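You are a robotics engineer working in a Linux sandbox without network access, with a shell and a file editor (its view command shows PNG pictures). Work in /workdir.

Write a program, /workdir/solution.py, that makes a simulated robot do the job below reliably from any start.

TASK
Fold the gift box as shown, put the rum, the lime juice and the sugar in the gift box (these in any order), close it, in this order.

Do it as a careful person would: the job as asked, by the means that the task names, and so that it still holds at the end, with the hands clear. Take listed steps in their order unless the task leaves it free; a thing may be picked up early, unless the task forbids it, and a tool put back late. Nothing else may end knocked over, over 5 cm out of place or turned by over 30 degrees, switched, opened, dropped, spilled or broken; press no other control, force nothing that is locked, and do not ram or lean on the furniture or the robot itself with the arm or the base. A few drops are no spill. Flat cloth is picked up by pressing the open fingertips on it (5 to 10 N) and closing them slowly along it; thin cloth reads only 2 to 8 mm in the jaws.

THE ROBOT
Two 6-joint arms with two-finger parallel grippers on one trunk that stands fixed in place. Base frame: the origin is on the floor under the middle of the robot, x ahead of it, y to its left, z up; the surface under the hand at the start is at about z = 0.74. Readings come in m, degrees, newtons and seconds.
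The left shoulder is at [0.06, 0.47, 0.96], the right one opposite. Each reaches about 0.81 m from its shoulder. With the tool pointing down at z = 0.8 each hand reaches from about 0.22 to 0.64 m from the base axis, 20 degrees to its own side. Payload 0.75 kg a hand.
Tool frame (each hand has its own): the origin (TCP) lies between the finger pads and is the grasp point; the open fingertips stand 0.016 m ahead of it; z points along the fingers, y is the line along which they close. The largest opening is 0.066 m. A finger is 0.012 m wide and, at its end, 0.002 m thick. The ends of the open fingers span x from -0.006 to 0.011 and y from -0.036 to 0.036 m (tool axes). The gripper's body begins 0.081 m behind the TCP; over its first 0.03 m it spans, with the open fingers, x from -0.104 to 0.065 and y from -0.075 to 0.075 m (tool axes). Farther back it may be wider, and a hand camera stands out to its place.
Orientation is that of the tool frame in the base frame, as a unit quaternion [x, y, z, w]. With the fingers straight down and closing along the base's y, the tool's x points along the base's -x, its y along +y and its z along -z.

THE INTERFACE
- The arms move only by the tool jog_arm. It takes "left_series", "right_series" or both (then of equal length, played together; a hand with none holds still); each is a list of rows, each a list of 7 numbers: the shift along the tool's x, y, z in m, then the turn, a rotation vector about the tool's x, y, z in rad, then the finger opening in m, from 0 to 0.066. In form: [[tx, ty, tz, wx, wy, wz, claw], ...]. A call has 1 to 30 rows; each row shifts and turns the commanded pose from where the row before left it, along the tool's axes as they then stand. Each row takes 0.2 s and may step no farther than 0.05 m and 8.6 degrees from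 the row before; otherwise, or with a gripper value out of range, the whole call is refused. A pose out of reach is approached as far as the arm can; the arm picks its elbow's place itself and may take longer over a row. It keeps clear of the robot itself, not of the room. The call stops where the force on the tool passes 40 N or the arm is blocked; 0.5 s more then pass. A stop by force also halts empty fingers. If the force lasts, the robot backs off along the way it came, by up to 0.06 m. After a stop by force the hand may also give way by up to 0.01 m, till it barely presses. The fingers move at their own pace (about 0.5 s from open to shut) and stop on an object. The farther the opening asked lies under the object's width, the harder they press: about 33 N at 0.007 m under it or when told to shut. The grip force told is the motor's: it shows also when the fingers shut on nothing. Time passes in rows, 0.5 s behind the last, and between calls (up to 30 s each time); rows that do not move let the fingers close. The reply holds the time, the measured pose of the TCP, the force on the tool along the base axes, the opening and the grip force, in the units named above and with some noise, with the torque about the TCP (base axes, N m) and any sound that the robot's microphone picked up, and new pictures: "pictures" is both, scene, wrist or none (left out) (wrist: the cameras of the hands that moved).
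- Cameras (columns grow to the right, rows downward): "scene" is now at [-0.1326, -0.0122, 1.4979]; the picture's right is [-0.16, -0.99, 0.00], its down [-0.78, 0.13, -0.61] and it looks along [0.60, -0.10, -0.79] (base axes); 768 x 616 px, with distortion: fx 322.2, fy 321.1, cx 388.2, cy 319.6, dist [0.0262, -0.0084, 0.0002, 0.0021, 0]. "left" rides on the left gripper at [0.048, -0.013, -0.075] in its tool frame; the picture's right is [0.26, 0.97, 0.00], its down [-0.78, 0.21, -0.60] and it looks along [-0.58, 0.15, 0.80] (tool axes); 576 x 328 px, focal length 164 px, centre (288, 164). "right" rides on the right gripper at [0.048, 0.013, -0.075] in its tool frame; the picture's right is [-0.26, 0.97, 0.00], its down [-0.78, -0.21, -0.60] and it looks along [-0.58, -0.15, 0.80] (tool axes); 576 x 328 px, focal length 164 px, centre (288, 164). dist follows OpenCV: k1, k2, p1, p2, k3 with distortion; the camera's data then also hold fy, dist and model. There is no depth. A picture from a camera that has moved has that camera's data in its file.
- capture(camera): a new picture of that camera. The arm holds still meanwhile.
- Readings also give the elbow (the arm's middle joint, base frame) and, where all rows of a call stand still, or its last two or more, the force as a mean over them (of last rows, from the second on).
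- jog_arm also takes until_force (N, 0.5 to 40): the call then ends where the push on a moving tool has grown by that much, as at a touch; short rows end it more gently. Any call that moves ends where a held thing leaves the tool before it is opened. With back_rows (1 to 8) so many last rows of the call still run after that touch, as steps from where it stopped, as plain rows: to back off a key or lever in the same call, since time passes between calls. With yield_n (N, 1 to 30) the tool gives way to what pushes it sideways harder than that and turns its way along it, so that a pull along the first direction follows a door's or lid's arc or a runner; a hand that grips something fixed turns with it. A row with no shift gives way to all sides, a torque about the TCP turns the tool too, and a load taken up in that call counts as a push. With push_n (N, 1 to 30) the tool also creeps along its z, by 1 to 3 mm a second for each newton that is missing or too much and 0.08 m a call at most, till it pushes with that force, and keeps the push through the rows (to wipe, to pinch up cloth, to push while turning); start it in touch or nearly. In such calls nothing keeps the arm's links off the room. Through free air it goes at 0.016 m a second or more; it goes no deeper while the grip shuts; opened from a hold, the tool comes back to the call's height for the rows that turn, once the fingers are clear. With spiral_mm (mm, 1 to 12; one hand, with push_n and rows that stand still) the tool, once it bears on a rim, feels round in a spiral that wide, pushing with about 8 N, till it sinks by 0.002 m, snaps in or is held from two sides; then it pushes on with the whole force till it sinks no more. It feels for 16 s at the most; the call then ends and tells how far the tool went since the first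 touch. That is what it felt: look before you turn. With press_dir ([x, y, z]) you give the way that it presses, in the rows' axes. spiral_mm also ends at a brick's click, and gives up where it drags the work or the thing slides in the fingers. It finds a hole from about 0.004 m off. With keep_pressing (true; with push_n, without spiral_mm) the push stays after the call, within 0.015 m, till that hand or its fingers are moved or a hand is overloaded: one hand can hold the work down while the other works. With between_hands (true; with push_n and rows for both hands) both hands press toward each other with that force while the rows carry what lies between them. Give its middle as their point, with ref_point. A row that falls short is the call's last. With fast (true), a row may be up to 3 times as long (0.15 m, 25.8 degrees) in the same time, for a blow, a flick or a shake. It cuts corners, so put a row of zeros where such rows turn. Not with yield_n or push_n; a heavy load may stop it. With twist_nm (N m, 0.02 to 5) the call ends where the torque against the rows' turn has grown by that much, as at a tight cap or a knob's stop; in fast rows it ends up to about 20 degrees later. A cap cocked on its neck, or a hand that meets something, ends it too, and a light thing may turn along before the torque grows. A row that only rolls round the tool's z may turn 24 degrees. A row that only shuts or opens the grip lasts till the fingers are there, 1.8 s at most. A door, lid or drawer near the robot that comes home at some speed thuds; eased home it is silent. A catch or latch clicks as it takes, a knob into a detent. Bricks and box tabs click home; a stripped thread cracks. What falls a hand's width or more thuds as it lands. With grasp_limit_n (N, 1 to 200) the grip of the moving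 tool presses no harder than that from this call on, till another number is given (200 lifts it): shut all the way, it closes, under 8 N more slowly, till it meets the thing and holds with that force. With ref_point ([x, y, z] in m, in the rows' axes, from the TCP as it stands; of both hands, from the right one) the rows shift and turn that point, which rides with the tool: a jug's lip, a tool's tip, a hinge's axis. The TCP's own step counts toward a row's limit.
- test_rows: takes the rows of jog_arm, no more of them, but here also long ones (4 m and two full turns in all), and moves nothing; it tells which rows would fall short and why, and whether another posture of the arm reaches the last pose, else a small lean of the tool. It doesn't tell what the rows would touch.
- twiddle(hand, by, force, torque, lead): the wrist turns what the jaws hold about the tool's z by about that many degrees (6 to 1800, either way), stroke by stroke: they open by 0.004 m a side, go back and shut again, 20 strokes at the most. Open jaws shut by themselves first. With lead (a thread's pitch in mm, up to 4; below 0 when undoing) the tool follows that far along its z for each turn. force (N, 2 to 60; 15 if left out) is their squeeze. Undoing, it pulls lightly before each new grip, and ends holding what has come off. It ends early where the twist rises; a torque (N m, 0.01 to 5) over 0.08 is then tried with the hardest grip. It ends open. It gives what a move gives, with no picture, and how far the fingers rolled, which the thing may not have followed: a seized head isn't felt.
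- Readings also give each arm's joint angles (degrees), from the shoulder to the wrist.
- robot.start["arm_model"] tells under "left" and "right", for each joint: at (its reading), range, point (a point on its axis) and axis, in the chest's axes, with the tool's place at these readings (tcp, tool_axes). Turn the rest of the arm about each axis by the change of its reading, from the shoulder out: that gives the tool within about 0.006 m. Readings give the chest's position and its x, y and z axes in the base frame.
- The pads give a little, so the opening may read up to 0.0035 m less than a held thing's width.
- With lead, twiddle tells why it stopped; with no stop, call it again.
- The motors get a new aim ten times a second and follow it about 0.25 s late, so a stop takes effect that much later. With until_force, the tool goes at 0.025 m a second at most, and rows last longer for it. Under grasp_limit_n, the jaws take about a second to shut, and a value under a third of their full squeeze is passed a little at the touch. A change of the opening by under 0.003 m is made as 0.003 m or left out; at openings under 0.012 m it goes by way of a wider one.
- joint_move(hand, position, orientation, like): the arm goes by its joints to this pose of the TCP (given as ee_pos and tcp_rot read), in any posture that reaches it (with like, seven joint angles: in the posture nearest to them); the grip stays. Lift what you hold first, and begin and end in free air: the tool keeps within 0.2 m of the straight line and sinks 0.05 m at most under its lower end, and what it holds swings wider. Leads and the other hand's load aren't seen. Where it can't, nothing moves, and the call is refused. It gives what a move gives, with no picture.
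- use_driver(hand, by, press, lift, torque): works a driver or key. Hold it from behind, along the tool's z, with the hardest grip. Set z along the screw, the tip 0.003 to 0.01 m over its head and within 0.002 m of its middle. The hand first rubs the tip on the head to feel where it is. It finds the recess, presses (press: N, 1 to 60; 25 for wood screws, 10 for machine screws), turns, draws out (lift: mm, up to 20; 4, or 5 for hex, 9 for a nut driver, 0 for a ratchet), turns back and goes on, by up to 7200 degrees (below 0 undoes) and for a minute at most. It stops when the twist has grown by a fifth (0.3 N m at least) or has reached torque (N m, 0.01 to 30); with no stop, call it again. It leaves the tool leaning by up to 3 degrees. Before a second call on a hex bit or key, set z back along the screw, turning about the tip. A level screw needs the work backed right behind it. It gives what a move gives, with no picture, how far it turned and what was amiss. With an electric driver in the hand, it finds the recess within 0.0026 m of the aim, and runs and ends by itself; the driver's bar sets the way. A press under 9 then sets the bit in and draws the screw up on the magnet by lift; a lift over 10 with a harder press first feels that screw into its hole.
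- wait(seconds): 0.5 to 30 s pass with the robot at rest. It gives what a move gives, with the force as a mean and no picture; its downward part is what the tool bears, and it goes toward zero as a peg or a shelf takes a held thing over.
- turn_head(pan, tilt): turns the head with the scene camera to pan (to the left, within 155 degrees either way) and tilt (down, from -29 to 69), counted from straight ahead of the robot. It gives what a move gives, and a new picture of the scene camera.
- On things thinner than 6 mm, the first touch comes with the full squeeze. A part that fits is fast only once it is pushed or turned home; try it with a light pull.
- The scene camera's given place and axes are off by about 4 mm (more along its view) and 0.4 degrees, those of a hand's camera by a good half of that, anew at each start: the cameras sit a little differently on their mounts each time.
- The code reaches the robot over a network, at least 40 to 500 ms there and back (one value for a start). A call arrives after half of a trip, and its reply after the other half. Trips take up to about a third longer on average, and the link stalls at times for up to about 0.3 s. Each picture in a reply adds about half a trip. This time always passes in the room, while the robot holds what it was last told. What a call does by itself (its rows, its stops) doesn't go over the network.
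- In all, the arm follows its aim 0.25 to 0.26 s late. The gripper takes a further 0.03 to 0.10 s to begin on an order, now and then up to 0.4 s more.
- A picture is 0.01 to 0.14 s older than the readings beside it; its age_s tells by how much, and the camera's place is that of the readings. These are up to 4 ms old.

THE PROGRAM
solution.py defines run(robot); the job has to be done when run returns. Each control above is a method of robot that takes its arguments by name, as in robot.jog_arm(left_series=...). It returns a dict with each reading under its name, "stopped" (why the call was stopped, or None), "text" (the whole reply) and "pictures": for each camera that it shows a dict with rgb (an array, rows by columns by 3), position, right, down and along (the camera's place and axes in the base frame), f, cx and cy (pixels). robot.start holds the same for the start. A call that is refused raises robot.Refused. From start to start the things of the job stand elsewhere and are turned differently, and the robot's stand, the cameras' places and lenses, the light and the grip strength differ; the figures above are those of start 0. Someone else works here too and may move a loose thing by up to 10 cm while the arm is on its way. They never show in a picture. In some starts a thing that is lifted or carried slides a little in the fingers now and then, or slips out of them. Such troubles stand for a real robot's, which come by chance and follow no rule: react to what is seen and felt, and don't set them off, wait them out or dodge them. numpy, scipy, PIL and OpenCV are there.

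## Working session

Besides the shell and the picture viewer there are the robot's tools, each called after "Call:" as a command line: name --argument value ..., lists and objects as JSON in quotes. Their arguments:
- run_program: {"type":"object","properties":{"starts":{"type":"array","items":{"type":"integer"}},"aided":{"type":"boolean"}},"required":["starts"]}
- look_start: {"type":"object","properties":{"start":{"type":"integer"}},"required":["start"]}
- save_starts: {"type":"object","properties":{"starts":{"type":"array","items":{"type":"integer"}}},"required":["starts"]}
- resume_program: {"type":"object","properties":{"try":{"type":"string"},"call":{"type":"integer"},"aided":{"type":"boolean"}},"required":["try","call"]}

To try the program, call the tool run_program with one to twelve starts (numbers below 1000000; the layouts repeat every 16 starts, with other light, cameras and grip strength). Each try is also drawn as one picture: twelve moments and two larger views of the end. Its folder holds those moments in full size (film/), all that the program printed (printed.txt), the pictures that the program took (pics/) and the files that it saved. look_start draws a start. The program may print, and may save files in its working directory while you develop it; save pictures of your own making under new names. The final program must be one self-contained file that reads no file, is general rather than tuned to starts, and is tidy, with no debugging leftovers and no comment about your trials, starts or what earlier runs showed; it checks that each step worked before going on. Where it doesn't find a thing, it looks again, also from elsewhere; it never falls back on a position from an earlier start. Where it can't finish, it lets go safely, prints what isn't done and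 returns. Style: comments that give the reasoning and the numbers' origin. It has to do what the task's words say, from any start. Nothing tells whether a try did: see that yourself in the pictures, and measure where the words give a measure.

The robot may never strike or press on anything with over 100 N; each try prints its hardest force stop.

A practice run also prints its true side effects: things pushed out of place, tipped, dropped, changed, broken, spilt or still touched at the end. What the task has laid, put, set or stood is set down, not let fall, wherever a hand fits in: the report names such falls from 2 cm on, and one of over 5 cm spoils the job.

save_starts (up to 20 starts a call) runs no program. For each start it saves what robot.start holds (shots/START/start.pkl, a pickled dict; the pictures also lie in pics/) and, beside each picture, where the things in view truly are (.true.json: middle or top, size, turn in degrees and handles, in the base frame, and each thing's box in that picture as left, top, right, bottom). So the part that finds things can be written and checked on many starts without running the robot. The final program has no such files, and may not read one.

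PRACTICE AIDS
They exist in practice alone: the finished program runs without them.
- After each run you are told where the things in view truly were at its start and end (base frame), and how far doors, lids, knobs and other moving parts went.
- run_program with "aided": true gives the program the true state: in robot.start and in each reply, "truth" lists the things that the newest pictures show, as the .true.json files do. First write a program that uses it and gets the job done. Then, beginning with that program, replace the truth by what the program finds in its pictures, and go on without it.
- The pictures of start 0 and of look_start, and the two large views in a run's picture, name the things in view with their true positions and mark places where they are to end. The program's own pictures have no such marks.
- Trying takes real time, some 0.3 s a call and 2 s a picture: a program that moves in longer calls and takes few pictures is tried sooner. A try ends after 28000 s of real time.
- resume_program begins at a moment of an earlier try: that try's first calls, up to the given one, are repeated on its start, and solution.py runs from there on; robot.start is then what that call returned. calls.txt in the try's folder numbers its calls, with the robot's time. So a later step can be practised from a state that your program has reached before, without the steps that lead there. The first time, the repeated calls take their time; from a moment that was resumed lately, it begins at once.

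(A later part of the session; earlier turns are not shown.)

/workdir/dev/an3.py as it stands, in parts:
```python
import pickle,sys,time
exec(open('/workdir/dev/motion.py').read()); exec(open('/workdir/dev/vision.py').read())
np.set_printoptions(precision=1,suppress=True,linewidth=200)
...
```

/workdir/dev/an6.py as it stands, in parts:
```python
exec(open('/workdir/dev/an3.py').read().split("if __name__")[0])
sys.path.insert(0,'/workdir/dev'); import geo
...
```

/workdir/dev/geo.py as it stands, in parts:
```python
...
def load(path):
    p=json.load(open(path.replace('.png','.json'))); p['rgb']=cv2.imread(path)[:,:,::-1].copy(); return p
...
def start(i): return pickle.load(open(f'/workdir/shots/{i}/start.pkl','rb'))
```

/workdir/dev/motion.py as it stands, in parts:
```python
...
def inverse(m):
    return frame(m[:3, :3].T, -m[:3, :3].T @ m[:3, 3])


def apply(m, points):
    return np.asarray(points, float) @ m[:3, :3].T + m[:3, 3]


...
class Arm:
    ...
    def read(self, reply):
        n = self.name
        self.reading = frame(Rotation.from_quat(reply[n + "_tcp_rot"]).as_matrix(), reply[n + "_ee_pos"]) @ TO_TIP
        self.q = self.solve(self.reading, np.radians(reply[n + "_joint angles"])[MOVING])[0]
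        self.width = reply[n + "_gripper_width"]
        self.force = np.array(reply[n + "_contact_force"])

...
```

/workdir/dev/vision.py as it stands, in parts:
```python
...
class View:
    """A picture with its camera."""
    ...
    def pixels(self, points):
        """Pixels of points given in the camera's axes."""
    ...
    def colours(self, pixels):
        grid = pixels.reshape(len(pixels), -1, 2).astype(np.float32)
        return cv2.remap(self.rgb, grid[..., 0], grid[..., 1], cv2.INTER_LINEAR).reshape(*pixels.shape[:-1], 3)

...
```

```bash
cd /workdir; cat dev/job.py dev/dbg.py dev/run.py; cat dev/sheet.py
```

```text
U, V, UP = np.eye(3)


def tool(lean_u, lean_v, az):
    """Orientation with the wrist leaning by these degrees toward +u and +v; the fingers close toward azimuth az."""
    z = -unit([np.tan(np.radians(lean_u)), np.tan(np.radians(lean_v)), 1])
    y = np.array([np.cos(np.radians(az)), np.sin(np.radians(az)), 0])
    y = unit(y - z * (y @ z))
    return np.c_[np.cross(y, z), y, z]


def spin(axis, degrees):
    return turn(np.asarray(axis, float) * np.radians(degrees))


class Job:
    def __init__(self, robot):
        self.body = Body(robot)
        self.arms = self.body.arms
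        self.eye = Tracker(self.body)

    def at(self, place, rot):
        """Pose for a place (mm) and an orientation in the box's axes."""
        return self.eye.box @ frame(rot, np.array(place, float) / 1000)

    def where(self, hand):
        return apply(inverse(self.eye.box), self.arms[hand].pose[:3, 3]) * 1000

    def force(self, force):
        return self.eye.box[:3, :3] @ np.asarray(force, float)

    def rise(self, hand, height):
        pose = self.arms[hand].aim
        if pose[2, 3] < TABLE + height / 1000:
            self.body.move(hand, [frame(pose[:3, :3], [*pose[:2, 3], TABLE + height / 1000])], 0.015)

    def park(self, hand):
        s = 1 if hand == "left" else -1
        self.rise(hand, 110)
        self.body.swing(hand, frame(tool(0, 0, 90), [0.33, s * 0.42, TABLE + 0.22]))

    def calibrate(self, hand):
        s = 1 if hand == "left" else -1
        for x, y, z, lean_u, lean_v, az in ((300, 130, 150, 15, 0, 50), (340, 220, 120, 0, 0, 0), (350, 100, 110, 0, 30, 0),
                                            (400, 130, 110, -25, 10, 80), (430, 180, 100, 0, 10, 20), (330, 40, 100, -10, 35, -20)):
            self.body.swing(hand, frame(tool(lean_u, s * lean_v, 90 + s * (az - 90)), [x / 1000, s * y / 1000, TABLE + z / 1000]))
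            self.eye.look(hand, tries=6)
            print(self.eye.last, end=" ")
        print(np.degrees(self.arms[hand].error))
        self.park(hand)

    def settle(self, hand, pose, within=0.0012):
        """Corrects for where the joints' friction left the hand."""
        arm = self.arms[hand]
        self.body.move(hand, [pose], 0.008)
        for _ in range(2):
            miss = pose[:3, 3] - arm.pose[:3, 3]
            if np.linalg.norm(miss[:2]) < within:
                break
            self.body.move(hand, [frame(pos=miss * [0.8, 0.8, 0]) @ arm.aim] * 2)

    def pinch(self, hand, crease, out, width, side, N=12, down=12, inside=10, lam=-4, psi=3, past=0.0, upto=45, step=3, name=None, z=0):
        arm, body = self.arms[hand], self.body
        crease, out = np.array(crease, float), np.array(out, float)
        across, x = np.cross(UP, out), np.cross(side * out, -UP)
        base = spin(UP, psi * side * np.sign(lam)) @ spin(side * out, -lam) @ np.c_[x, side * out, -UP]
        opening = min(66, width + inside + 3)
        level = np.degrees(np.arcsin(3 / opening))
        middle = crease + out * (width + 2.5 - opening / 2)
        rot = lambda tilt: spin(across, tilt) @ base
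        foot = 1.5 + 6 * abs(np.sin(np.radians(lam)))
        if gap(arm.aim, self.at(middle + 30 * UP, rot(level)))[0] > 0.05:
            self.rise(hand, 80)
            body.swing(hand, self.at(middle + 80 * UP, rot(level + 1)), opening / 1000)
        body.move(hand, [self.at(middle + 30 * UP, rot(level + 1))], 0.012, opening / 1000, grasp_limit_n=200)
        self.eye.loosen()
        self.eye.look(hand)
        self.settle(hand, self.at(middle + 9 * UP, rot(level + 1)))
        body.move(hand, [frame(pos=[0, 0, TABLE + foot / 1000 - arm.aim[2, 3]]) @ arm.aim], 0.003, push=-3 * UP)
        def tilt(): return -np.degrees(np.arcsin(arm.pose[2, 1] * side))
        print(self.eye.last, 'touch', self.where(hand) - middle, '%.1f' % (tilt() - level), end=' ')
        here = self.where(hand)
        body.move(hand, [self.at([*here[:2], foot], rot(level - past))] * 3, push=-down * UP)
        print('set', self.where(hand) - middle, '%.1f' % (tilt() - level), arm.force, end=' ')
        body.grip(hand, 0, 8, grasp_limit_n=N)
        print('shut', self.where(hand) - middle, '%.1f' % (tilt() - level), '%.1f' % (arm.width * 1000), arm.force)
        half, held, log = arm.width * 500, arm.width, []
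        pivot = self.where(hand) - half * out
        try:
            for t in np.arange(step, upto + 1, step):
                r = np.radians(t)
                goal = self.at(pivot + half * (out * np.cos(r) + UP * np.sin(r)), rot(level - past - t))
                body.move(hand, [blend(arm.aim, goal, 0.5), goal], push=-down * UP)
                w = self.where(hand) - pivot
                log.append('%.0f:%.1f,%.1f' % (level - tilt(), arm.width * 1000, w @ across))
                if arm.width < held - 0.008:
                    break
        except Stop as e:
            log.append(str(e)[20:60])
        print('  ', *log)
        snap(body, '   held', hand)
        body.grip(hand, OPEN, grasp_limit_n=200)
        self.rise(hand, 60)

import pickle
np.set_printoptions(precision=1,suppress=True,linewidth=200)
SHORT={'front wall':'FW','wall top':'WT','inner wall':'IW','left front ear':'fFE','right front ear':'nFE','left back ear':'fBE','right back ear':'nBE','lid flap':'FL','left side':'fS','right side':'nS','left lid wing':'fW','right lid wing':'nW','lid':'LID','back wall':'BW'}
MINE={'FW':'front wall','WT':'wall top','IW':'inner wall','fFE':'far front ear','nFE':'near front ear','fBE':'far back ear','nBE':'near back ear','FL':'flap','fS':'far side','nS':'near side','fW':'far wing','nW':'near wing','LID':'lid','BW':'back wall'}
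class Spy:
    """counts calls, keeps the newest truth"""
    def __init__(s,robot,n=0): s._r=robot; s.start=robot.start; s.Refused=robot.Refused; s.n=n; s.T={}; s.fresh={}; s.note(robot.start)
    def note(s,reply):
        t=reply.get('truth') or []
        if isinstance(t,dict): t=t['things']
        if reply.get('pictures'): s.fresh={x['name']:x for x in t}; s.T.update(s.fresh)
    def __getattr__(s,k):
        f=getattr(s._r,k)
        def call(**kw):
            s.n+=1; r=f(**kw); s.note(r); return r
        return call
def true_box(T):
    b=T['gift box']; a=np.radians((b['yaw']+360)%360-180)
    return frame(turn([0,0,a]),[b['centre'][0],b['centre'][1],TABLE])
def state(T):
    b=T.get('gift box',{})
    return 'box %s %s t%s '%(b.get('centre'),b.get('yaw'),b.get('tilt'))+' '.join('%s%.0f'%(s,T['gift box '+n]['now']) for n,s in SHORT.items() if 'gift box '+n in T and abs(T['gift box '+n]['now'])>0.5)
def truth_angles(T): return {MINE[s]:T['gift box '+n]['now'] for n,s in SHORT.items() if 'gift box '+n in T}
def snap(b,tag='',cam='scene'):
    b.robot.capture(camera=cam); print(tag,'#%d'%b.robot.n,state(b.robot.fresh))
def overlay(view,poses):
    im=view.rgb.clip(0,255).astype(np.uint8).copy()
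    n,pl,px,nr=silhouette(view,poses); o=find_edges(view,px,nr,3) if len(px) else []
    for p,k in zip(px,o): cv2.circle(im,tuple((p+.5).astype(int)),1,(0,0,255) if abs(k)<1.2 else (255,0,0),-1)
    return im
def checkpoint(name,job):
    r=job.body.robot; job.body.robot=None; rep=job.body.reply; job.body.reply=None; job.eye.shown=None
    def dump(o): return {k:v for k,v in o.__dict__.items() if k not in ('body','eye','arms','robot')}
    pickle.dump(dict(n=r.n,T=r.T,job=dump(job),eye=dump(job.eye),body=dump(job.body),arms={h:dump(a) for h,a in job.body.arms.items()}),open('ck_%s.pkl'%name,'wb'))
    job.body.robot=r; job.body.reply=rep; print('CHECKPOINT',name,r.n)
def restore(robot,blob):
    import base64,zlib
    d=pickle.loads(zlib.decompress(base64.b64decode(blob)))
    def make(c,v): o=c.__new__(c); o.__dict__.update(v); return o
    body=make(Body,d['body']); body.arms={h:make(Arm,v) for h,v in d['arms'].items()}; body.robot=Spy(robot,d['n']); body.robot.T={**d['T'],**body.robot.T}
    eye=make(Tracker,d['eye']); eye.body=body; job=make(Job,d['job']); job.body=body; job.eye=eye; job.arms=body.arms
    return job
def run(robot):
    j=restore(robot,BLOB); b=j.body
    try:
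        j.pinch('left',[-112,93.1,0],V,58.4,1,N=9,down=11,lam=2,psi=2,upto=50,step=5)
        snap(b); j.eye.angles['near front ear']=20; j.eye.unsure['near front ear']=8
        checkpoint('ear',j)
        j.pinch('left',[-91.5,108,0],-U,52,-1,N=10,down=12,lam=0.1,psi=0,upto=48,step=4,past=0.5)
    except Stop as e: print(e); j.rise('left',60)
    snap(b)
import sys,glob,re
from PIL import Image,ImageDraw
# usage: sheet.py run pattern cols [scale] [crop]   run: number or 'last'
runs=sorted(glob.glob('/workdir/runs/*'))
d=runs[-1] if sys.argv[1]=='last' else [r for r in runs if r.split('/')[-1].startswith(sys.argv[1])][0]
fs=[f for f in sorted(glob.glob(d+'/pics/*.png')+glob.glob(d+'/*.png')+glob.glob(d+'/*.jpg')) if re.search(sys.argv[2],f.split('/')[-1])]
cols=int(sys.argv[3]); sc=float(sys.argv[4]) if len(sys.argv)>4 else 1
ims=[]
for f in fs:
    im=Image.open(f).convert('RGB')
    if re.search(r'_(left|right).png',f): im=im.rotate(180)
    if len(sys.argv)>5: im=im.crop(tuple(map(int,sys.argv[5].split(','))))
    elif '_scene' in f: im=im.crop((180,200,600,440)).resize((576,328),Image.LANCZOS)
    im=im.resize((int(im.width*sc),int(im.height*sc)),Image.LANCZOS)
    ImageDraw.Draw(im).text((3,3),f.split('/')[-1][:-4],fill=(255,0,0),font_size=16); ims.append(im)
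w=max(i.width for i in ims);h=max(i.height for i in ims)
W=Image.new('RGB',(w*cols,h*((len(ims)+cols-1)//cols)))
for k,im in enumerate(ims): W.paste(im,(w*(k%cols),h*(k//cols)))
W.save('/tmp/a.png'); print(d,len(ims),W.size)
```

View /workdir/start0/pics/000_scene.png

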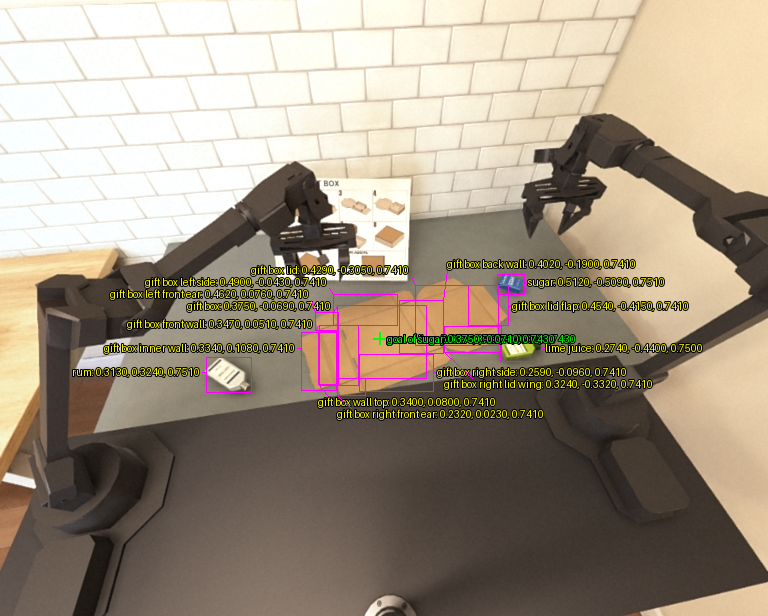

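```bash
cd /workdir; ls; ls runs/002_start0 runs/002_start0/pics runs/003_start9/pics | head -60; ls /tmp/*.png; cat shots/9/pics/*scene*.true.json | head -150
```

```text
dev
pics
runs
shots
solution.py
start0
runs/002_start0:
calls.txt
film
film.png
pics
printed.txt
solution.py

runs/002_start0/pics:
000_left.json
000_left.png
000_right.json
000_right.png
000_scene.json
000_scene.png
003_left.json
003_left.png
003_scene.json
003_scene.png
007_left.json
007_left.png
008_left.json
008_left.png
010_left.json
010_left.png
010_scene.json
010_scene.png
011_left.json
011_left.png
011_scene.json
011_scene.png
012_left.json
012_left.png
012_scene.json
012_scene.png
017_scene.json
017_scene.png

runs/003_start9/pics:
000_left.json
000_left.png
000_right.json
000_right.png
000_scene.json
000_scene.png
/tmp/a.png
/tmp/l0.png
/tmp/m0.png
/tmp/m1.png
/tmp/top.png
{"time_s": 0.0, "things": [{"name": "gift box", "centre": [0.406, 0.096, 0.741], "size": [0.183, 0.193, 0.003], "yaw": 180.0, "tilt": 0, "foot_top_z": [0.74, 0.743], "box": [281, 350, 368, 420]}, {"name": "rum", "centre": [0.667, 0.404, 0.751], "size": [0.052, 0.125, 0.022], "yaw": 123.0, "tilt": 0, "foot_top_z": [0.74, 0.762], "box": [199, 293, 230, 326]}, {"name": "gift box inside", "top": [0.405, 0.094, 0.743], "size": [0.156, 0.156], "yaw": 180.0}, {"name": "lime juice", "centre": [0.609, -0.444, 0.75], "size": [0.044, 0.105, 0.02], "yaw": 69.0, "tilt": 0, "foot_top_z": [0.74, 0.76], "box": [513, 292, 531, 323]}, {"name": "sugar", "centre": [0.325, -0.393, 0.751], "size": [0.05, 0.07, 0.022], "yaw": -136.0, "tilt": 0, "foot_top_z": [0.74, 0.762], "box": [523, 378, 558, 412]}, {"name": "gift box front wall", "centre": [0.406, 0.219, 0.741], "moves": "turns", "axis": [1.0, -0.01, 0.0], "pivot": [0.406, 0.192, 0.741], "now":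 -0.0, "shut_open": [90.0, 0.0], "box": [255, 354, 289, 423]}, {"name": "gift box wall top", "centre": [0.407, 0.249, 0.741], "moves": "turns", "axis": [1.0, -0.01, 0.0], "pivot": [0.407, 0.245, 0.741], "now": -0.0, "shut_open": [90.0, 0.0], "box": [253, 357, 268, 421]}, {"name": "gift box right front ear", "centre": [0.288, 0.219, 0.741], "handles": [[0.293, 0.242, 0.741]], "moves": "turns", "axis": [1.0, -0.01, 0.0], "pivot": [0.288, 0.19, 0.741], "now": -0.0, "shut_open": [90.0, 0.0], "box": [251, 421, 282, 444]}, {"name": "gift box inner wall", "centre": [0.407, 0.278, 0.741], "handles": [[0.407, 0.296, 0.741]], "moves": "turns", "axis": [1.0, -0.01, 0.0], "pivot": [0.407, 0.252, 0.741], "now": -0.0, "shut_open": [90.0, 0.0], "box": [229, 357, 265, 421]}, {"name": "gift box right side", "centre": [0.287, 0.097, 0.741], "moves": "turns", "axis": [0.01, 1.0, 0.0], "pivot": [0.314, 0.097, 0.741], "now": 0.0, "shut_open": [90.0, 0.0], "box": [278, 414, 368, 443]}, {"name": "gift box left front ear", "centre": [0.524, 0.217, 0.741], "handles": [[0.514, 0.24, 0.741]], "moves": "turns", "axis": [1.0, -0.01, 0.0], "pivot": [0.525, 0.188, 0.741], "now": -0.0, "shut_open": [90.0, 0.0], "box": [267, 339, 292, 356]}, {"name": "gift box right lid wing", "centre": [0.296, -0.148, 0.741], "handles": [[0.279, -0.16, 0.741]], "moves": "turns", "axis": [0.01, 1.0, 0.0], "pivot": [0.317, -0.145, 0.741], "now": 0.0, "shut_open": [90.0, 0.0], "box": [395, 405, 470, 428]}, {"name": "gift box left side", "centre": [0.524, 0.095, 0.741], "moves": "turns", "axis": [-0.01, -1.0, 0.0], "pivot": [0.497, 0.095, 0.741], "now": 0.0, "shut_open": [90.0, 0.0], "box": [290, 335, 364, 355]}, {"name": "gift box lid", "centre": [0.404, -0.145, 0.741], "moves": "turns", "axis": [-1.0, 0.01, 0.0], "pivot":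 [0.404, -0.054, 0.741], "now": 0.0, "shut_open": [90.0, 0.0], "box": [387, 346, 473, 411]}, {"name": "gift box right back ear", "centre": [0.287, -0.026, 0.741], "handles": [[0.291, -0.048, 0.741]], "moves": "turns", "axis": [-1.0, 0.01, 0.0], "pivot": [0.286, 0.004, 0.741], "now": 0.0, "shut_open": [90.0, 0.0], "box": [367, 414, 396, 436]}, {"name": "gift box back wall", "centre": [0.405, -0.027, 0.741], "moves": "turns", "axis": [-1.0, 0.01, 0.0], "pivot": [0.405, -0.001, 0.741], "now": -0.0, "shut_open": [90.0, 0.0], "box": [366, 349, 392, 414]}]}
```

View /workdir/runs/002_start0/pics/011_left.png

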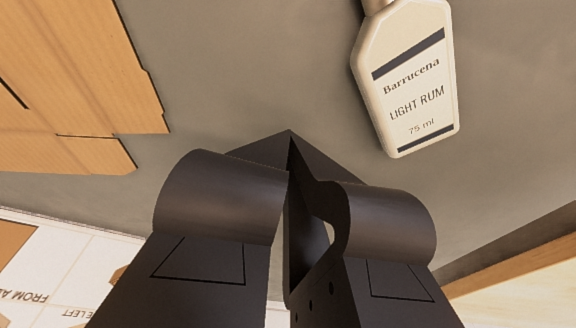

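```bash
cd /workdir; python3 dev/sheet.py 002 'left' 3 1; cat runs/039_start9/printed.txt | cut -c1-600; ls runs/039_start9/film
```

```text
/workdir/runs/002_start0 7 (1728, 984)
('left', 102, 116, 1.0, True) touch [1.9 0.6 2.2] 0.9 set [2.  1.  1.2] -0.0 [-4.6  2.6 18.4] shut [2.  0.8 1.2] -0.1 61.6 [-5.4  3.3 20.3]
   5:61.6,0.2 10:61.3,0.2 15:61.3,0.2 20:61.0,0.1 25:60.5,0.2 30:59.9,-0.0 35:59.6,0.1 40:58.2,-0.1 46:56.8,0.1 50:56.8,-0.0
   held #50 box [0.405, 0.097, 0.742] 179.0 t0 nFE50
 #53 box [0.407, 0.093, 0.758] 179.0 t6 nFE22 nS1
CHECKPOINT ear 53
('left', 238, 292, 7.7, True) touch [-0.8  2.3  2. ] 0.9 set [-1.2  2.4  1.4] -0.5 [-6.6  7.2 18.8] shut [0.7 2.2 1.1] -0.4 60.8 [-3.5  5.2 21.7]
   4:60.5,-0.3 8:60.2,-0.4 12:59.9,-0.2 16:59.6,-0.4 20:59.1,-0.6 24:58.5,-1.1 29:57.4,-0.9 33:54.6,-0.8 37:52.9,-0.8 41:51.0,-0.6
   held #72 box [0.389, 0.078, 0.743] 172.0 t1 FW1 fFE1 nFE34 nS40 BW-1
 #75 box [0.396, 0.074, 0.742] 171.0 t0 fFE1 nFE23 nS17
00_65s.png
01_66s.png
02_72s.png
03_83s.png
04_88s.png
05_94s.png
06_104s.png
07_116s.png
08_122s.png
09_130s.png
10_134s.png
11_134s.png
```

View /tmp/a.png

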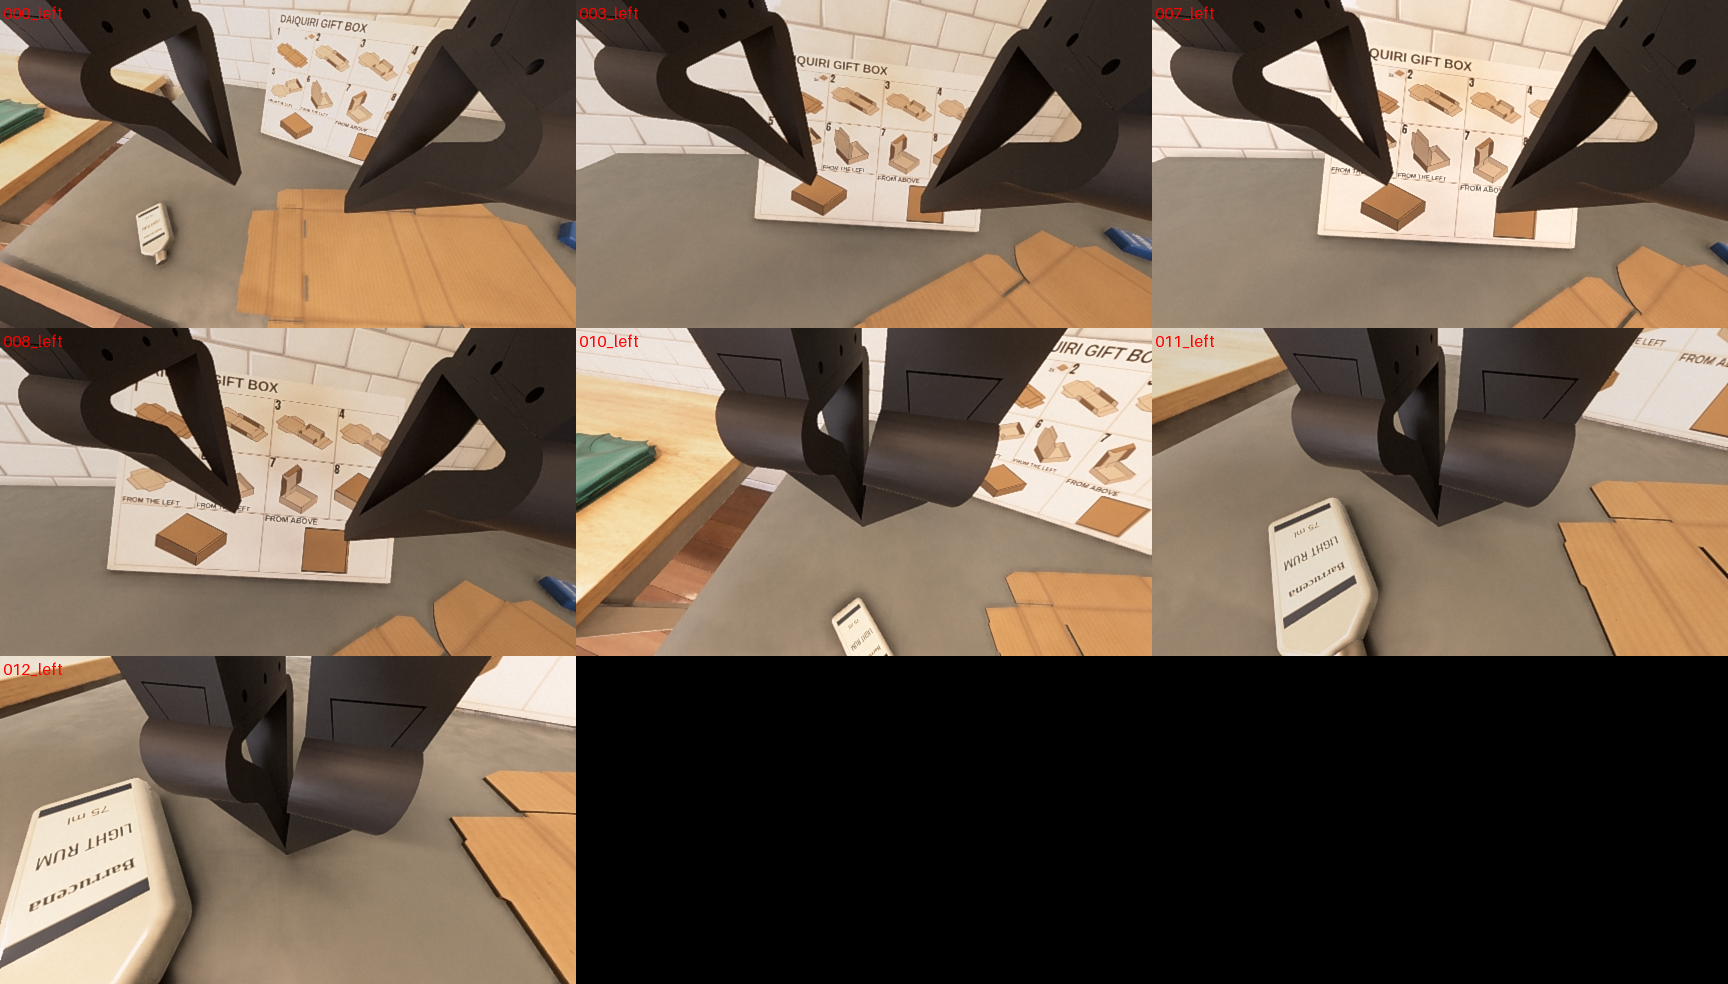

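View /workdir/runs/039_start9/film.png

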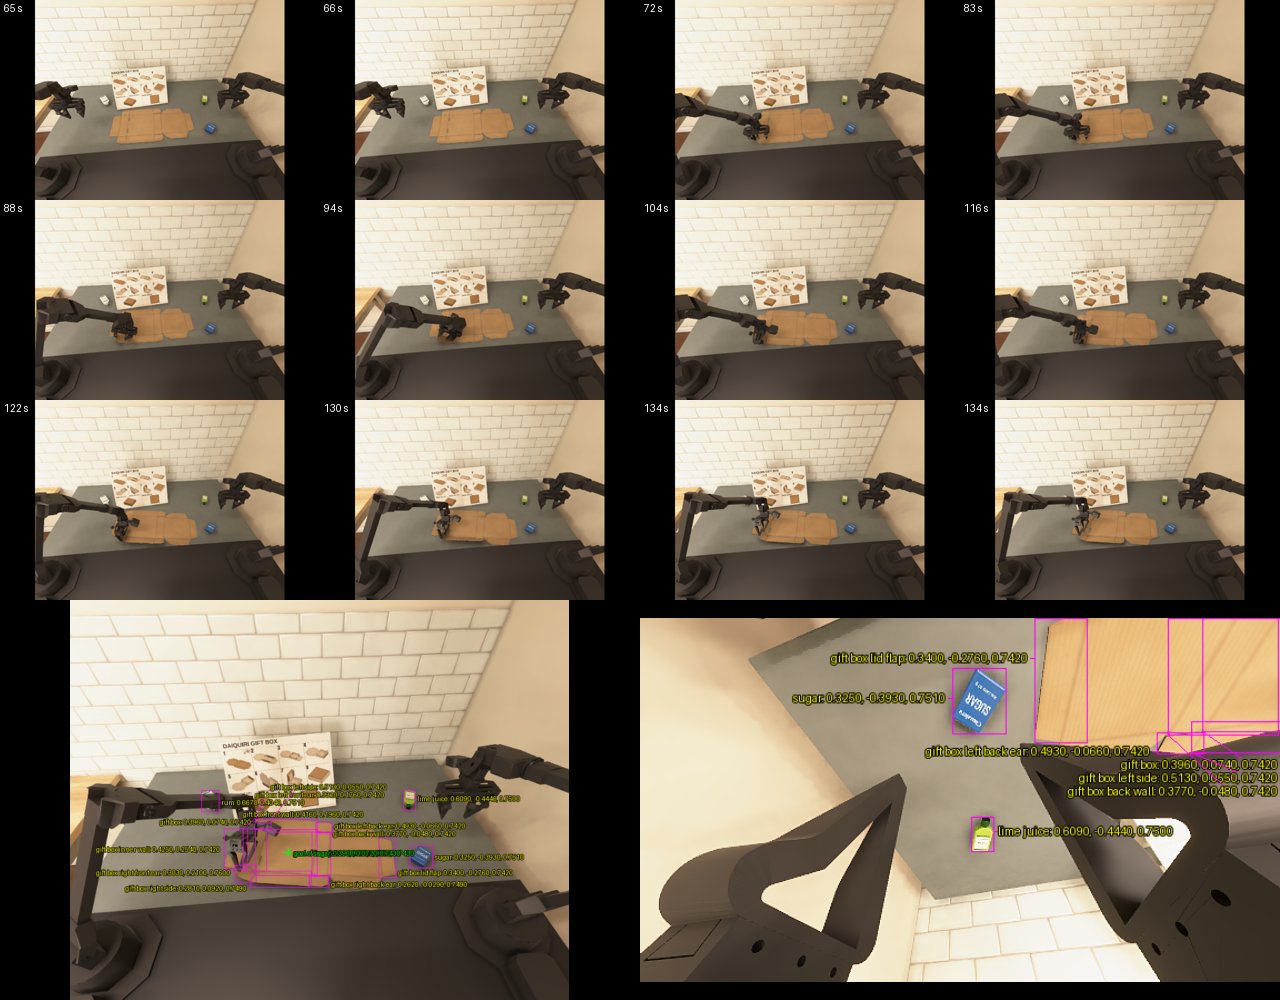

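```bash
cd /workdir; python3 -c "
from PIL import Image
im=Image.open('runs/002_start0/pics/008_left.png').rotate(180).crop((100,40,420,260)).resize((1280,880),Image.LANCZOS); im.save('/tmp/a.png')"; ls pics | head -30
```

```text
(no output)
```

View /tmp/a.png

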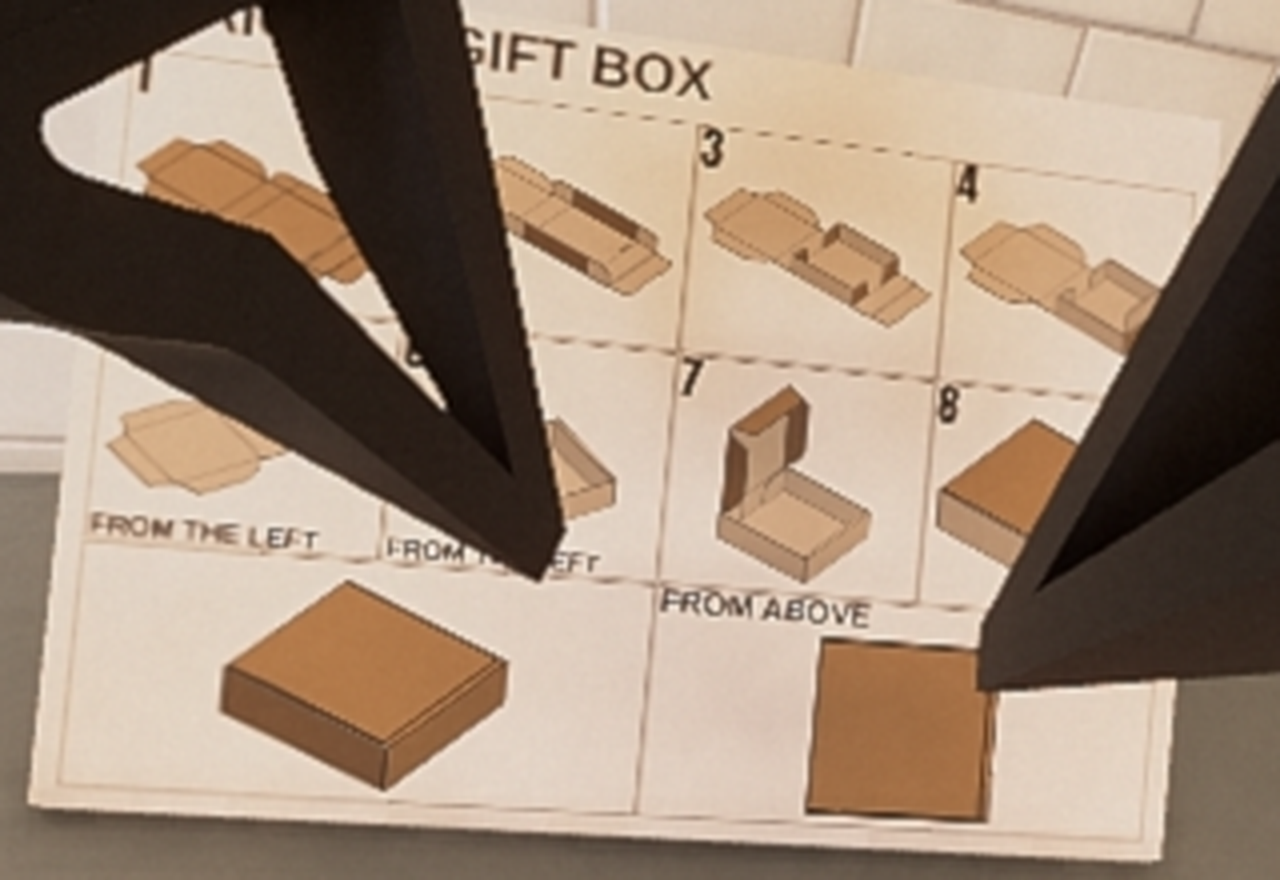

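```bash
cd /workdir; grep -il drag runs/*/solution.py | tr '\n' ' '; for r in 003 004 005 010 011 030 031; do echo "== $r"; head -c 900 runs/$r*/printed.txt; done
```

```text
runs/009_start9/solution.py runs/010_start2/solution.py runs/011_start2/solution.py runs/012_start2/solution.py runs/013_start2/solution.py runs/014_start2/solution.py runs/015_start2/solution.py runs/016_start2/solution.py runs/017_start2/solution.py runs/018_start2/solution.py runs/019_start2/solution.py runs/020_start2/solution.py runs/021_start2/solution.py runs/022_start2/solution.py runs/023_start2/solution.py runs/024_start2/solution.py runs/025_start2/solution.py runs/026_start2/solution.py runs/027_start2/solution.py runs/028_start2/solution.py runs/029_start2/solution.py runs/030_start8/solution.py runs/031_start0/solution.py runs/032_start7/solution.py runs/033_start7/solution.py runs/034_start7/solution.py runs/035_start7/solution.py runs/036_start0/solution.py runs/036_start5/solution.py runs/037_start9/solution.py runs/038_start9/solution.py runs/039_start9/solution.py == 003
Traceback (most recent call last):
  File "solution.py", line 58, in run
    b.go('left',[0.36,0.16,0.95],DOWN);
    ~~~~^^^^^^^^^^^^^^^^^^^^^^^^^^^^^^
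  File "solution.py", line 28, in go
    s.last=s.r.jog_arm(**{h+'_series':rows[k:k+30]},**kw)
           ~~~~~~~~~~~^^^^^^^^^^^^^^^^^^^^^^^^^^^^^^^^^^^
Refused: 0.0661 is not a number from 0 to 0.066
== 004
 right t 4.9 p [ 0.3563 -0.2005  1.002 ] err mm [-3.7 -0.5  2. ] rot [ 0.1  0.3 -0.3] F [-7.7, -1.2, 1.3] w 0.0661 None q [13.9, 6.8, 0.0, 128.9, 93.1, 73.0, -134.7]
 right t 6.9 p [ 0.3588 -0.0032  0.9925] err mm [-1.2 -3.2  2.5] rot [-0.  -0.2  0.1] F [-7.4, -7.4, 1.2] w 0.0661 None q [42.1, 22.2, 0.0, 106.5, 110.8, 51.3, -132.5]
 left t 8.0 p [0.3613 0.1599 0.9554] err mm [ 1.3 -0.1  5.4] rot [-0.3 -0.3 -0.1] F [0.3, 1.7, 1.3] w 0.0661 None q [45.8, 16.1, 0.0, 88.7, 0.1, 74.7, 45.6]
 left t 10.3 p [0.3608 0.1598 0.9551] err mm [ 0.8 -0.2  5.1] rot [-0.5 -0.3  0.2] F [-0.7, 0.9, 2.7] w 0.0661 None q [45.8, 16.1, 0.0, 88.7, 0.1, 74.7, 1.0]
 left t 12.5 p [0.3605 0.1596 0.9543] err mm [ 0.5 -0.4  4.3] rot [-0.4 -0.2  0.4] F [-0.4, -0.1, 1.7] w 0.0661 None q [45.9, 16.1, 0.0, 88.9, 0.1, 74.6, -43.8]
 left t 14.8 p [0.3609 0.1592 0.954 ] err mm [ 0.9 -0.8  4. ] rot [-0.5 -0.3  0.3] F [-2.1== 005
 r aim [  0. -50.  20.] is [  0.1 -51.8  15.7] F [1.9 3.7 3.7] q [ 54  51  70  12  35 -34]
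 r aim [  0. -50.  10.] is [  0.7 -50.    8.1] F [ -8.6 -11.    5.2] q [ 54  52  70  13  34 -34]
 r aim [  0. -50.   5.] is [  1.8 -48.8   8. ] F [ -9.5 -11.8   7.7] q [ 54  52  70  13  33 -35]
 r aim [  0. -50.   0.] is [  3.3 -46.5   8. ] F [-10.5 -12.7  13.1] q [ 54  52  69  13  33 -35]
 r aim [  0. -50.  -5.] is [  4.8 -44.4   8. ] F [-10.3 -12.7  14.7] q [ 54  53  69  13  32 -35]
 r aim [  0. -50. -10.] is [  5.8 -42.8   7.8] F [-10.1 -12.7  17.7] q [ 54  53  69  14  32 -35]
 r aim [  0. -50. -15.] is [  7.4 -41.    7.9] F [-10.6 -14.7  20. ] q [ 54  53  68  14  31 -35]
 l aim [-160.   40.   15.] is [-160.4   39.4   78.3] F [-0.4 -2.6  2.8] q [ 64   8 136 -50   8  26]
 l aim [-160.   40.   -4.] is [-160.5   39.5   59.2] F [ 1.  -0.8  1.1] q [ 65  12 137 -81   6  58]
 l aim [-150.   40.   -3.] == 010
 r aim [  0. -80.   3.] is [  4.7 -79.9   7. ] F [-9.9 -5.8 10.3] q [ 41  49  80  38  24 -78]
 r aim [  4.7 -79.9   7. ] is [  5.1 -80.    6.8] F [ 0.2  0.3 20.7] q [ 41  49  80  38  24 -77]
 box [0.469, 0.048, 0.741] -170.0 t0 
 l aim [-163.   65.   15.] is [-163.6   66.2   14.2] F [ 1.3 -2.1  3.8] q [ 60  33 101  -5  40  74]
 l aim [-163.   65.   -2.] is [-163.9   66.3   -0.2] F [-2.7  9.1 15.3] q [ 60  35 101  -5  38  74]
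 l aim [-153.   65.   -2.] is [-160.2   63.3    0.1] F [-10.9  13.9  13.9] q [ 60  36 100  -4  38  71]
 l aim [-144.   65.   -2.] is [-150.5   61.4    0.1] F [-9.  11.2  9. ] q [58 36 99 -3 39 70]
 l aim [-141.9   65.    12.2] is [-142.5   64.     9.2] F [-1.1 -0.4 -6.4] q [58 35 98 -4 40 70]
 box [0.469, 0.047, 0.741] -170.0 t0 
 l aim [-137.2   65.    23.5] is [-138.2   64.9   19.5] F [-1.2  0.5 -7.1] q [57 34 98 -4 42 69]
 box [0.469, 0.047, 0.741] -170.0 t0 
 l a== 011
x-5 l aim [-161.7   60.    -1. ] is [-163.2   62.4   -0.1] F [-4.4 10.3 12.3] q [ 60  36 100  -5  39  74]
 l aim [-139.7   60.    -1. ] is [-149.8   56.7    0. ] F [-12.3  12.6  10. ] q [58 37 97 -4 40 70]
 l aim [-139.7   60.    14. ] is [-141.5   59.5   10.6] F [-0.6  0.4 -7.4] q [58 36 97 -4 42 70]
 box [0.469, 0.047, 0.741] -170.0 t0 RS1
x-5 l aim [-161.7   60.    -1. ] is [-162.2   60.3    0.1] F [-3.3  3.4 14.5] q [60 36 99 -5 39 74]
 l aim [-131.7   60.    -1. ] is [-146.    56.2   -0. ] F [-15.5  13.3   8.9] q [58 38 96 -3 41 69]
 l aim [-131.7   60.    14. ] is [-132.7   59.4   10.7] F [ 0.3 -1.9 -6.1] q [56 36 96 -4 42 68]
 box [0.473, 0.045, 0.741] -172.0 t0 RS1
x-25 l aim [-161.7   60.    -1. ] is [-161.    57.6    3.3] F [-5.7 17.2 16.4] q [ 69  37 103 -41  38 110]
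 l aim [-135.7   60.    -1. ] is [-148.3   50.8    3.7] F [-13.8  12.3  15.7] q [ 67  37 101 -40  37 107]
 l ai== 030
Traceback (most recent call last):
  File "solution.py", line 359, in run
    pose,arc=lift(b,'left',B,[-91.5,10,0],[-1,0,0],53,-1,s,0.0 if kw.get('phi',9)<0 and 0 else 0.03,['right side'],verbose=0,upto=30,**kw)
             ~~~~^^^^^^^^^^^^^^^^^^^^^^^^^^^^^^^^^^^^^^^^^^^^^^^^^^^^^^^^^^^^^^^^^^^^^^^^^^^^^^^^^^^^^^^^^^^^^^^^^^^^^^^^^^^^^^^^^^^^^^^^^
  File "solution.py", line 259, in lift
    b.press(h,W@(-N*out-3*up)); p=where(); print(name,N,kw,p,end='')
    ~~~~~~~^^^^^^^^^^^^^^^^^^^
  File "solution.py", line 197, in press
    raise RuntimeError(self.reply["stopped"])
RuntimeError: stopped in row 5 (right hand): the force on the tool passed its limit at 40 N (the reading== 031
Traceback (most recent call last):
  File "solution.py", line 271, in run
    pinch_lift(b,'right',B,[-91.5,-20,0],[-1,0,0],53,1,['right side'])
    ~~~~~~~~~~^^^^^^^^^^^^^^^^^^^^^^^^^^^^^^^^^^^^^^^^^^^^^^^^^^^^^^^^
  File "solution.py", line 248, in pinch_lift
    b.move(h,[at(B,mid+50*UP,R(10))],opening=OPEN,free=True,grasp_limit_n=200); b.move(h,[at(B,mid+18*UP,R(10))],0.015,free=True)
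                                                                                ~~~~~~^^^^^^^^^^^^^^^^^^^^^^^^^^^^^^^^^^^^^^^^^^^
  File "solution.py", line 183, in move
    self.play(hand, commands, **options)
    ~~~~~~~~~^^^^^^^^^^^^^^^^^^^^^^^^^^^
  File "solution.py", line 172, in play
```

```bash
cd /workdir; cat dev/geo.py; cat > /tmp/lay.py <<'E'
import sys; sys.path.insert(0,'/workdir/dev')
import pickle,numpy as np,cv2
exec(open('/workdir/dev/motion.py').read()); exec(open('/workdir/dev/vision.py').read())
ims=[]
for s in range(16):
    st=pickle.load(open(f'/workdir/shots/{s}/start.pkl','rb')); v=View(st['pictures']['scene'])
    xs=np.arange(0.85,0.15,-0.003); ys=np.arange(0.65,-0.68,-0.003)
    P=np.stack([*np.meshgrid(xs,ys,indexing='ij'),np.full((len(xs),len(ys)),.74)],-1)
    im=v.colours(v.pixels(apply(inverse(v.pose),P))).clip(0,255).astype(np.uint8).copy()
    for x in (0.25,0.55): cv2.line(im,(0,int((0.85-x)/.003)),(999,int((0.85-x)/.003)),(255,0,0))
    for y in (0.33,-0.26): cv2.line(im,(int((0.65-y)/.003),0),(int((0.65-y)/.003),999),(255,0,0))
    cv2.putText(im,str(s),(5,25),0,0.9,(255,0,0),2); ims.append(im)
W=np.vstack([np.hstack(ims[i:i+4]) for i in range(0,16,4)]); cv2.imwrite('/tmp/a.png',W[...,::-1])
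E
python3 /tmp/lay.py
```

```text
import numpy as np, cv2, json, pickle
from scipy.spatial.transform import Rotation as Rot
def cam_R(p): 
    R=np.array([p['right'],p['down'],p['along']],float)
    u,s,vt=np.linalg.svd(R); return u@vt
def cam_K(p): return np.array([[p['f'],0,p['cx']],[0,p.get('fy',p['f']),p['cy']],[0,0,1.]])
def project(p,X):
    X=np.asarray(X,float); c=(X-np.array(p['position']))@cam_R(p).T
    x,y=c[...,0]/c[...,2],c[...,1]/c[...,2]
    if 'dist' in p:
        k1,k2,p1,p2,k3=p['dist']; r2=x*x+y*y; f=1+r2*(k1+r2*(k2+r2*k3))
        x,y=x*f+2*p1*x*y+p2*(r2+2*x*x), y*f+p1*(r2+2*y*y)+2*p2*x*y
    return np.stack([p['f']*x+p['cx'],p.get('fy',p['f'])*y+p['cy']],-1)
def ray(p,uv):
    uv=np.asarray(uv,float).reshape(-1,1,2)
    n=cv2.undistortPoints(uv,cam_K(p),np.array(p.get('dist',np.zeros(5)),float)).reshape(-1,2)
    return np.c_[n,np.ones(len(n))]@cam_R(p)
def on_plane(p,uv,z):
    d=ray(p,uv); o=np.array(p['position']); return o+d*((z-o[2])/d[:,2:3])
def load(path):
    p=json.load(open(path.replace('.png','.json'))); p['rgb']=cv2.imread(path)[:,:,::-1].copy(); return p
def truth(i):
    T={}
    for c in ['left','right','scene']:
        for t in json.load(open(f'/workdir/shots/{i}/pics/000_{c}.true.json'))['things']: T[t['name']]=t
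    return T
def box_pose(T):
    b=T['gift box']
    if 'gift box front wall' in T and 'gift box lid' in T:
        d=np.array(T['gift box front wall']['centre'][:2])-np.array(T['gift box lid']['centre'][:2]); a=np.arctan2(d[1],d[0])-np.pi/2
    else: a=np.radians((b['yaw']+360)%360-180)
    return np.array([b['centre'][0],b['centre'][1],a])
def start(i): return pickle.load(open(f'/workdir/shots/{i}/start.pkl','rb'))
```

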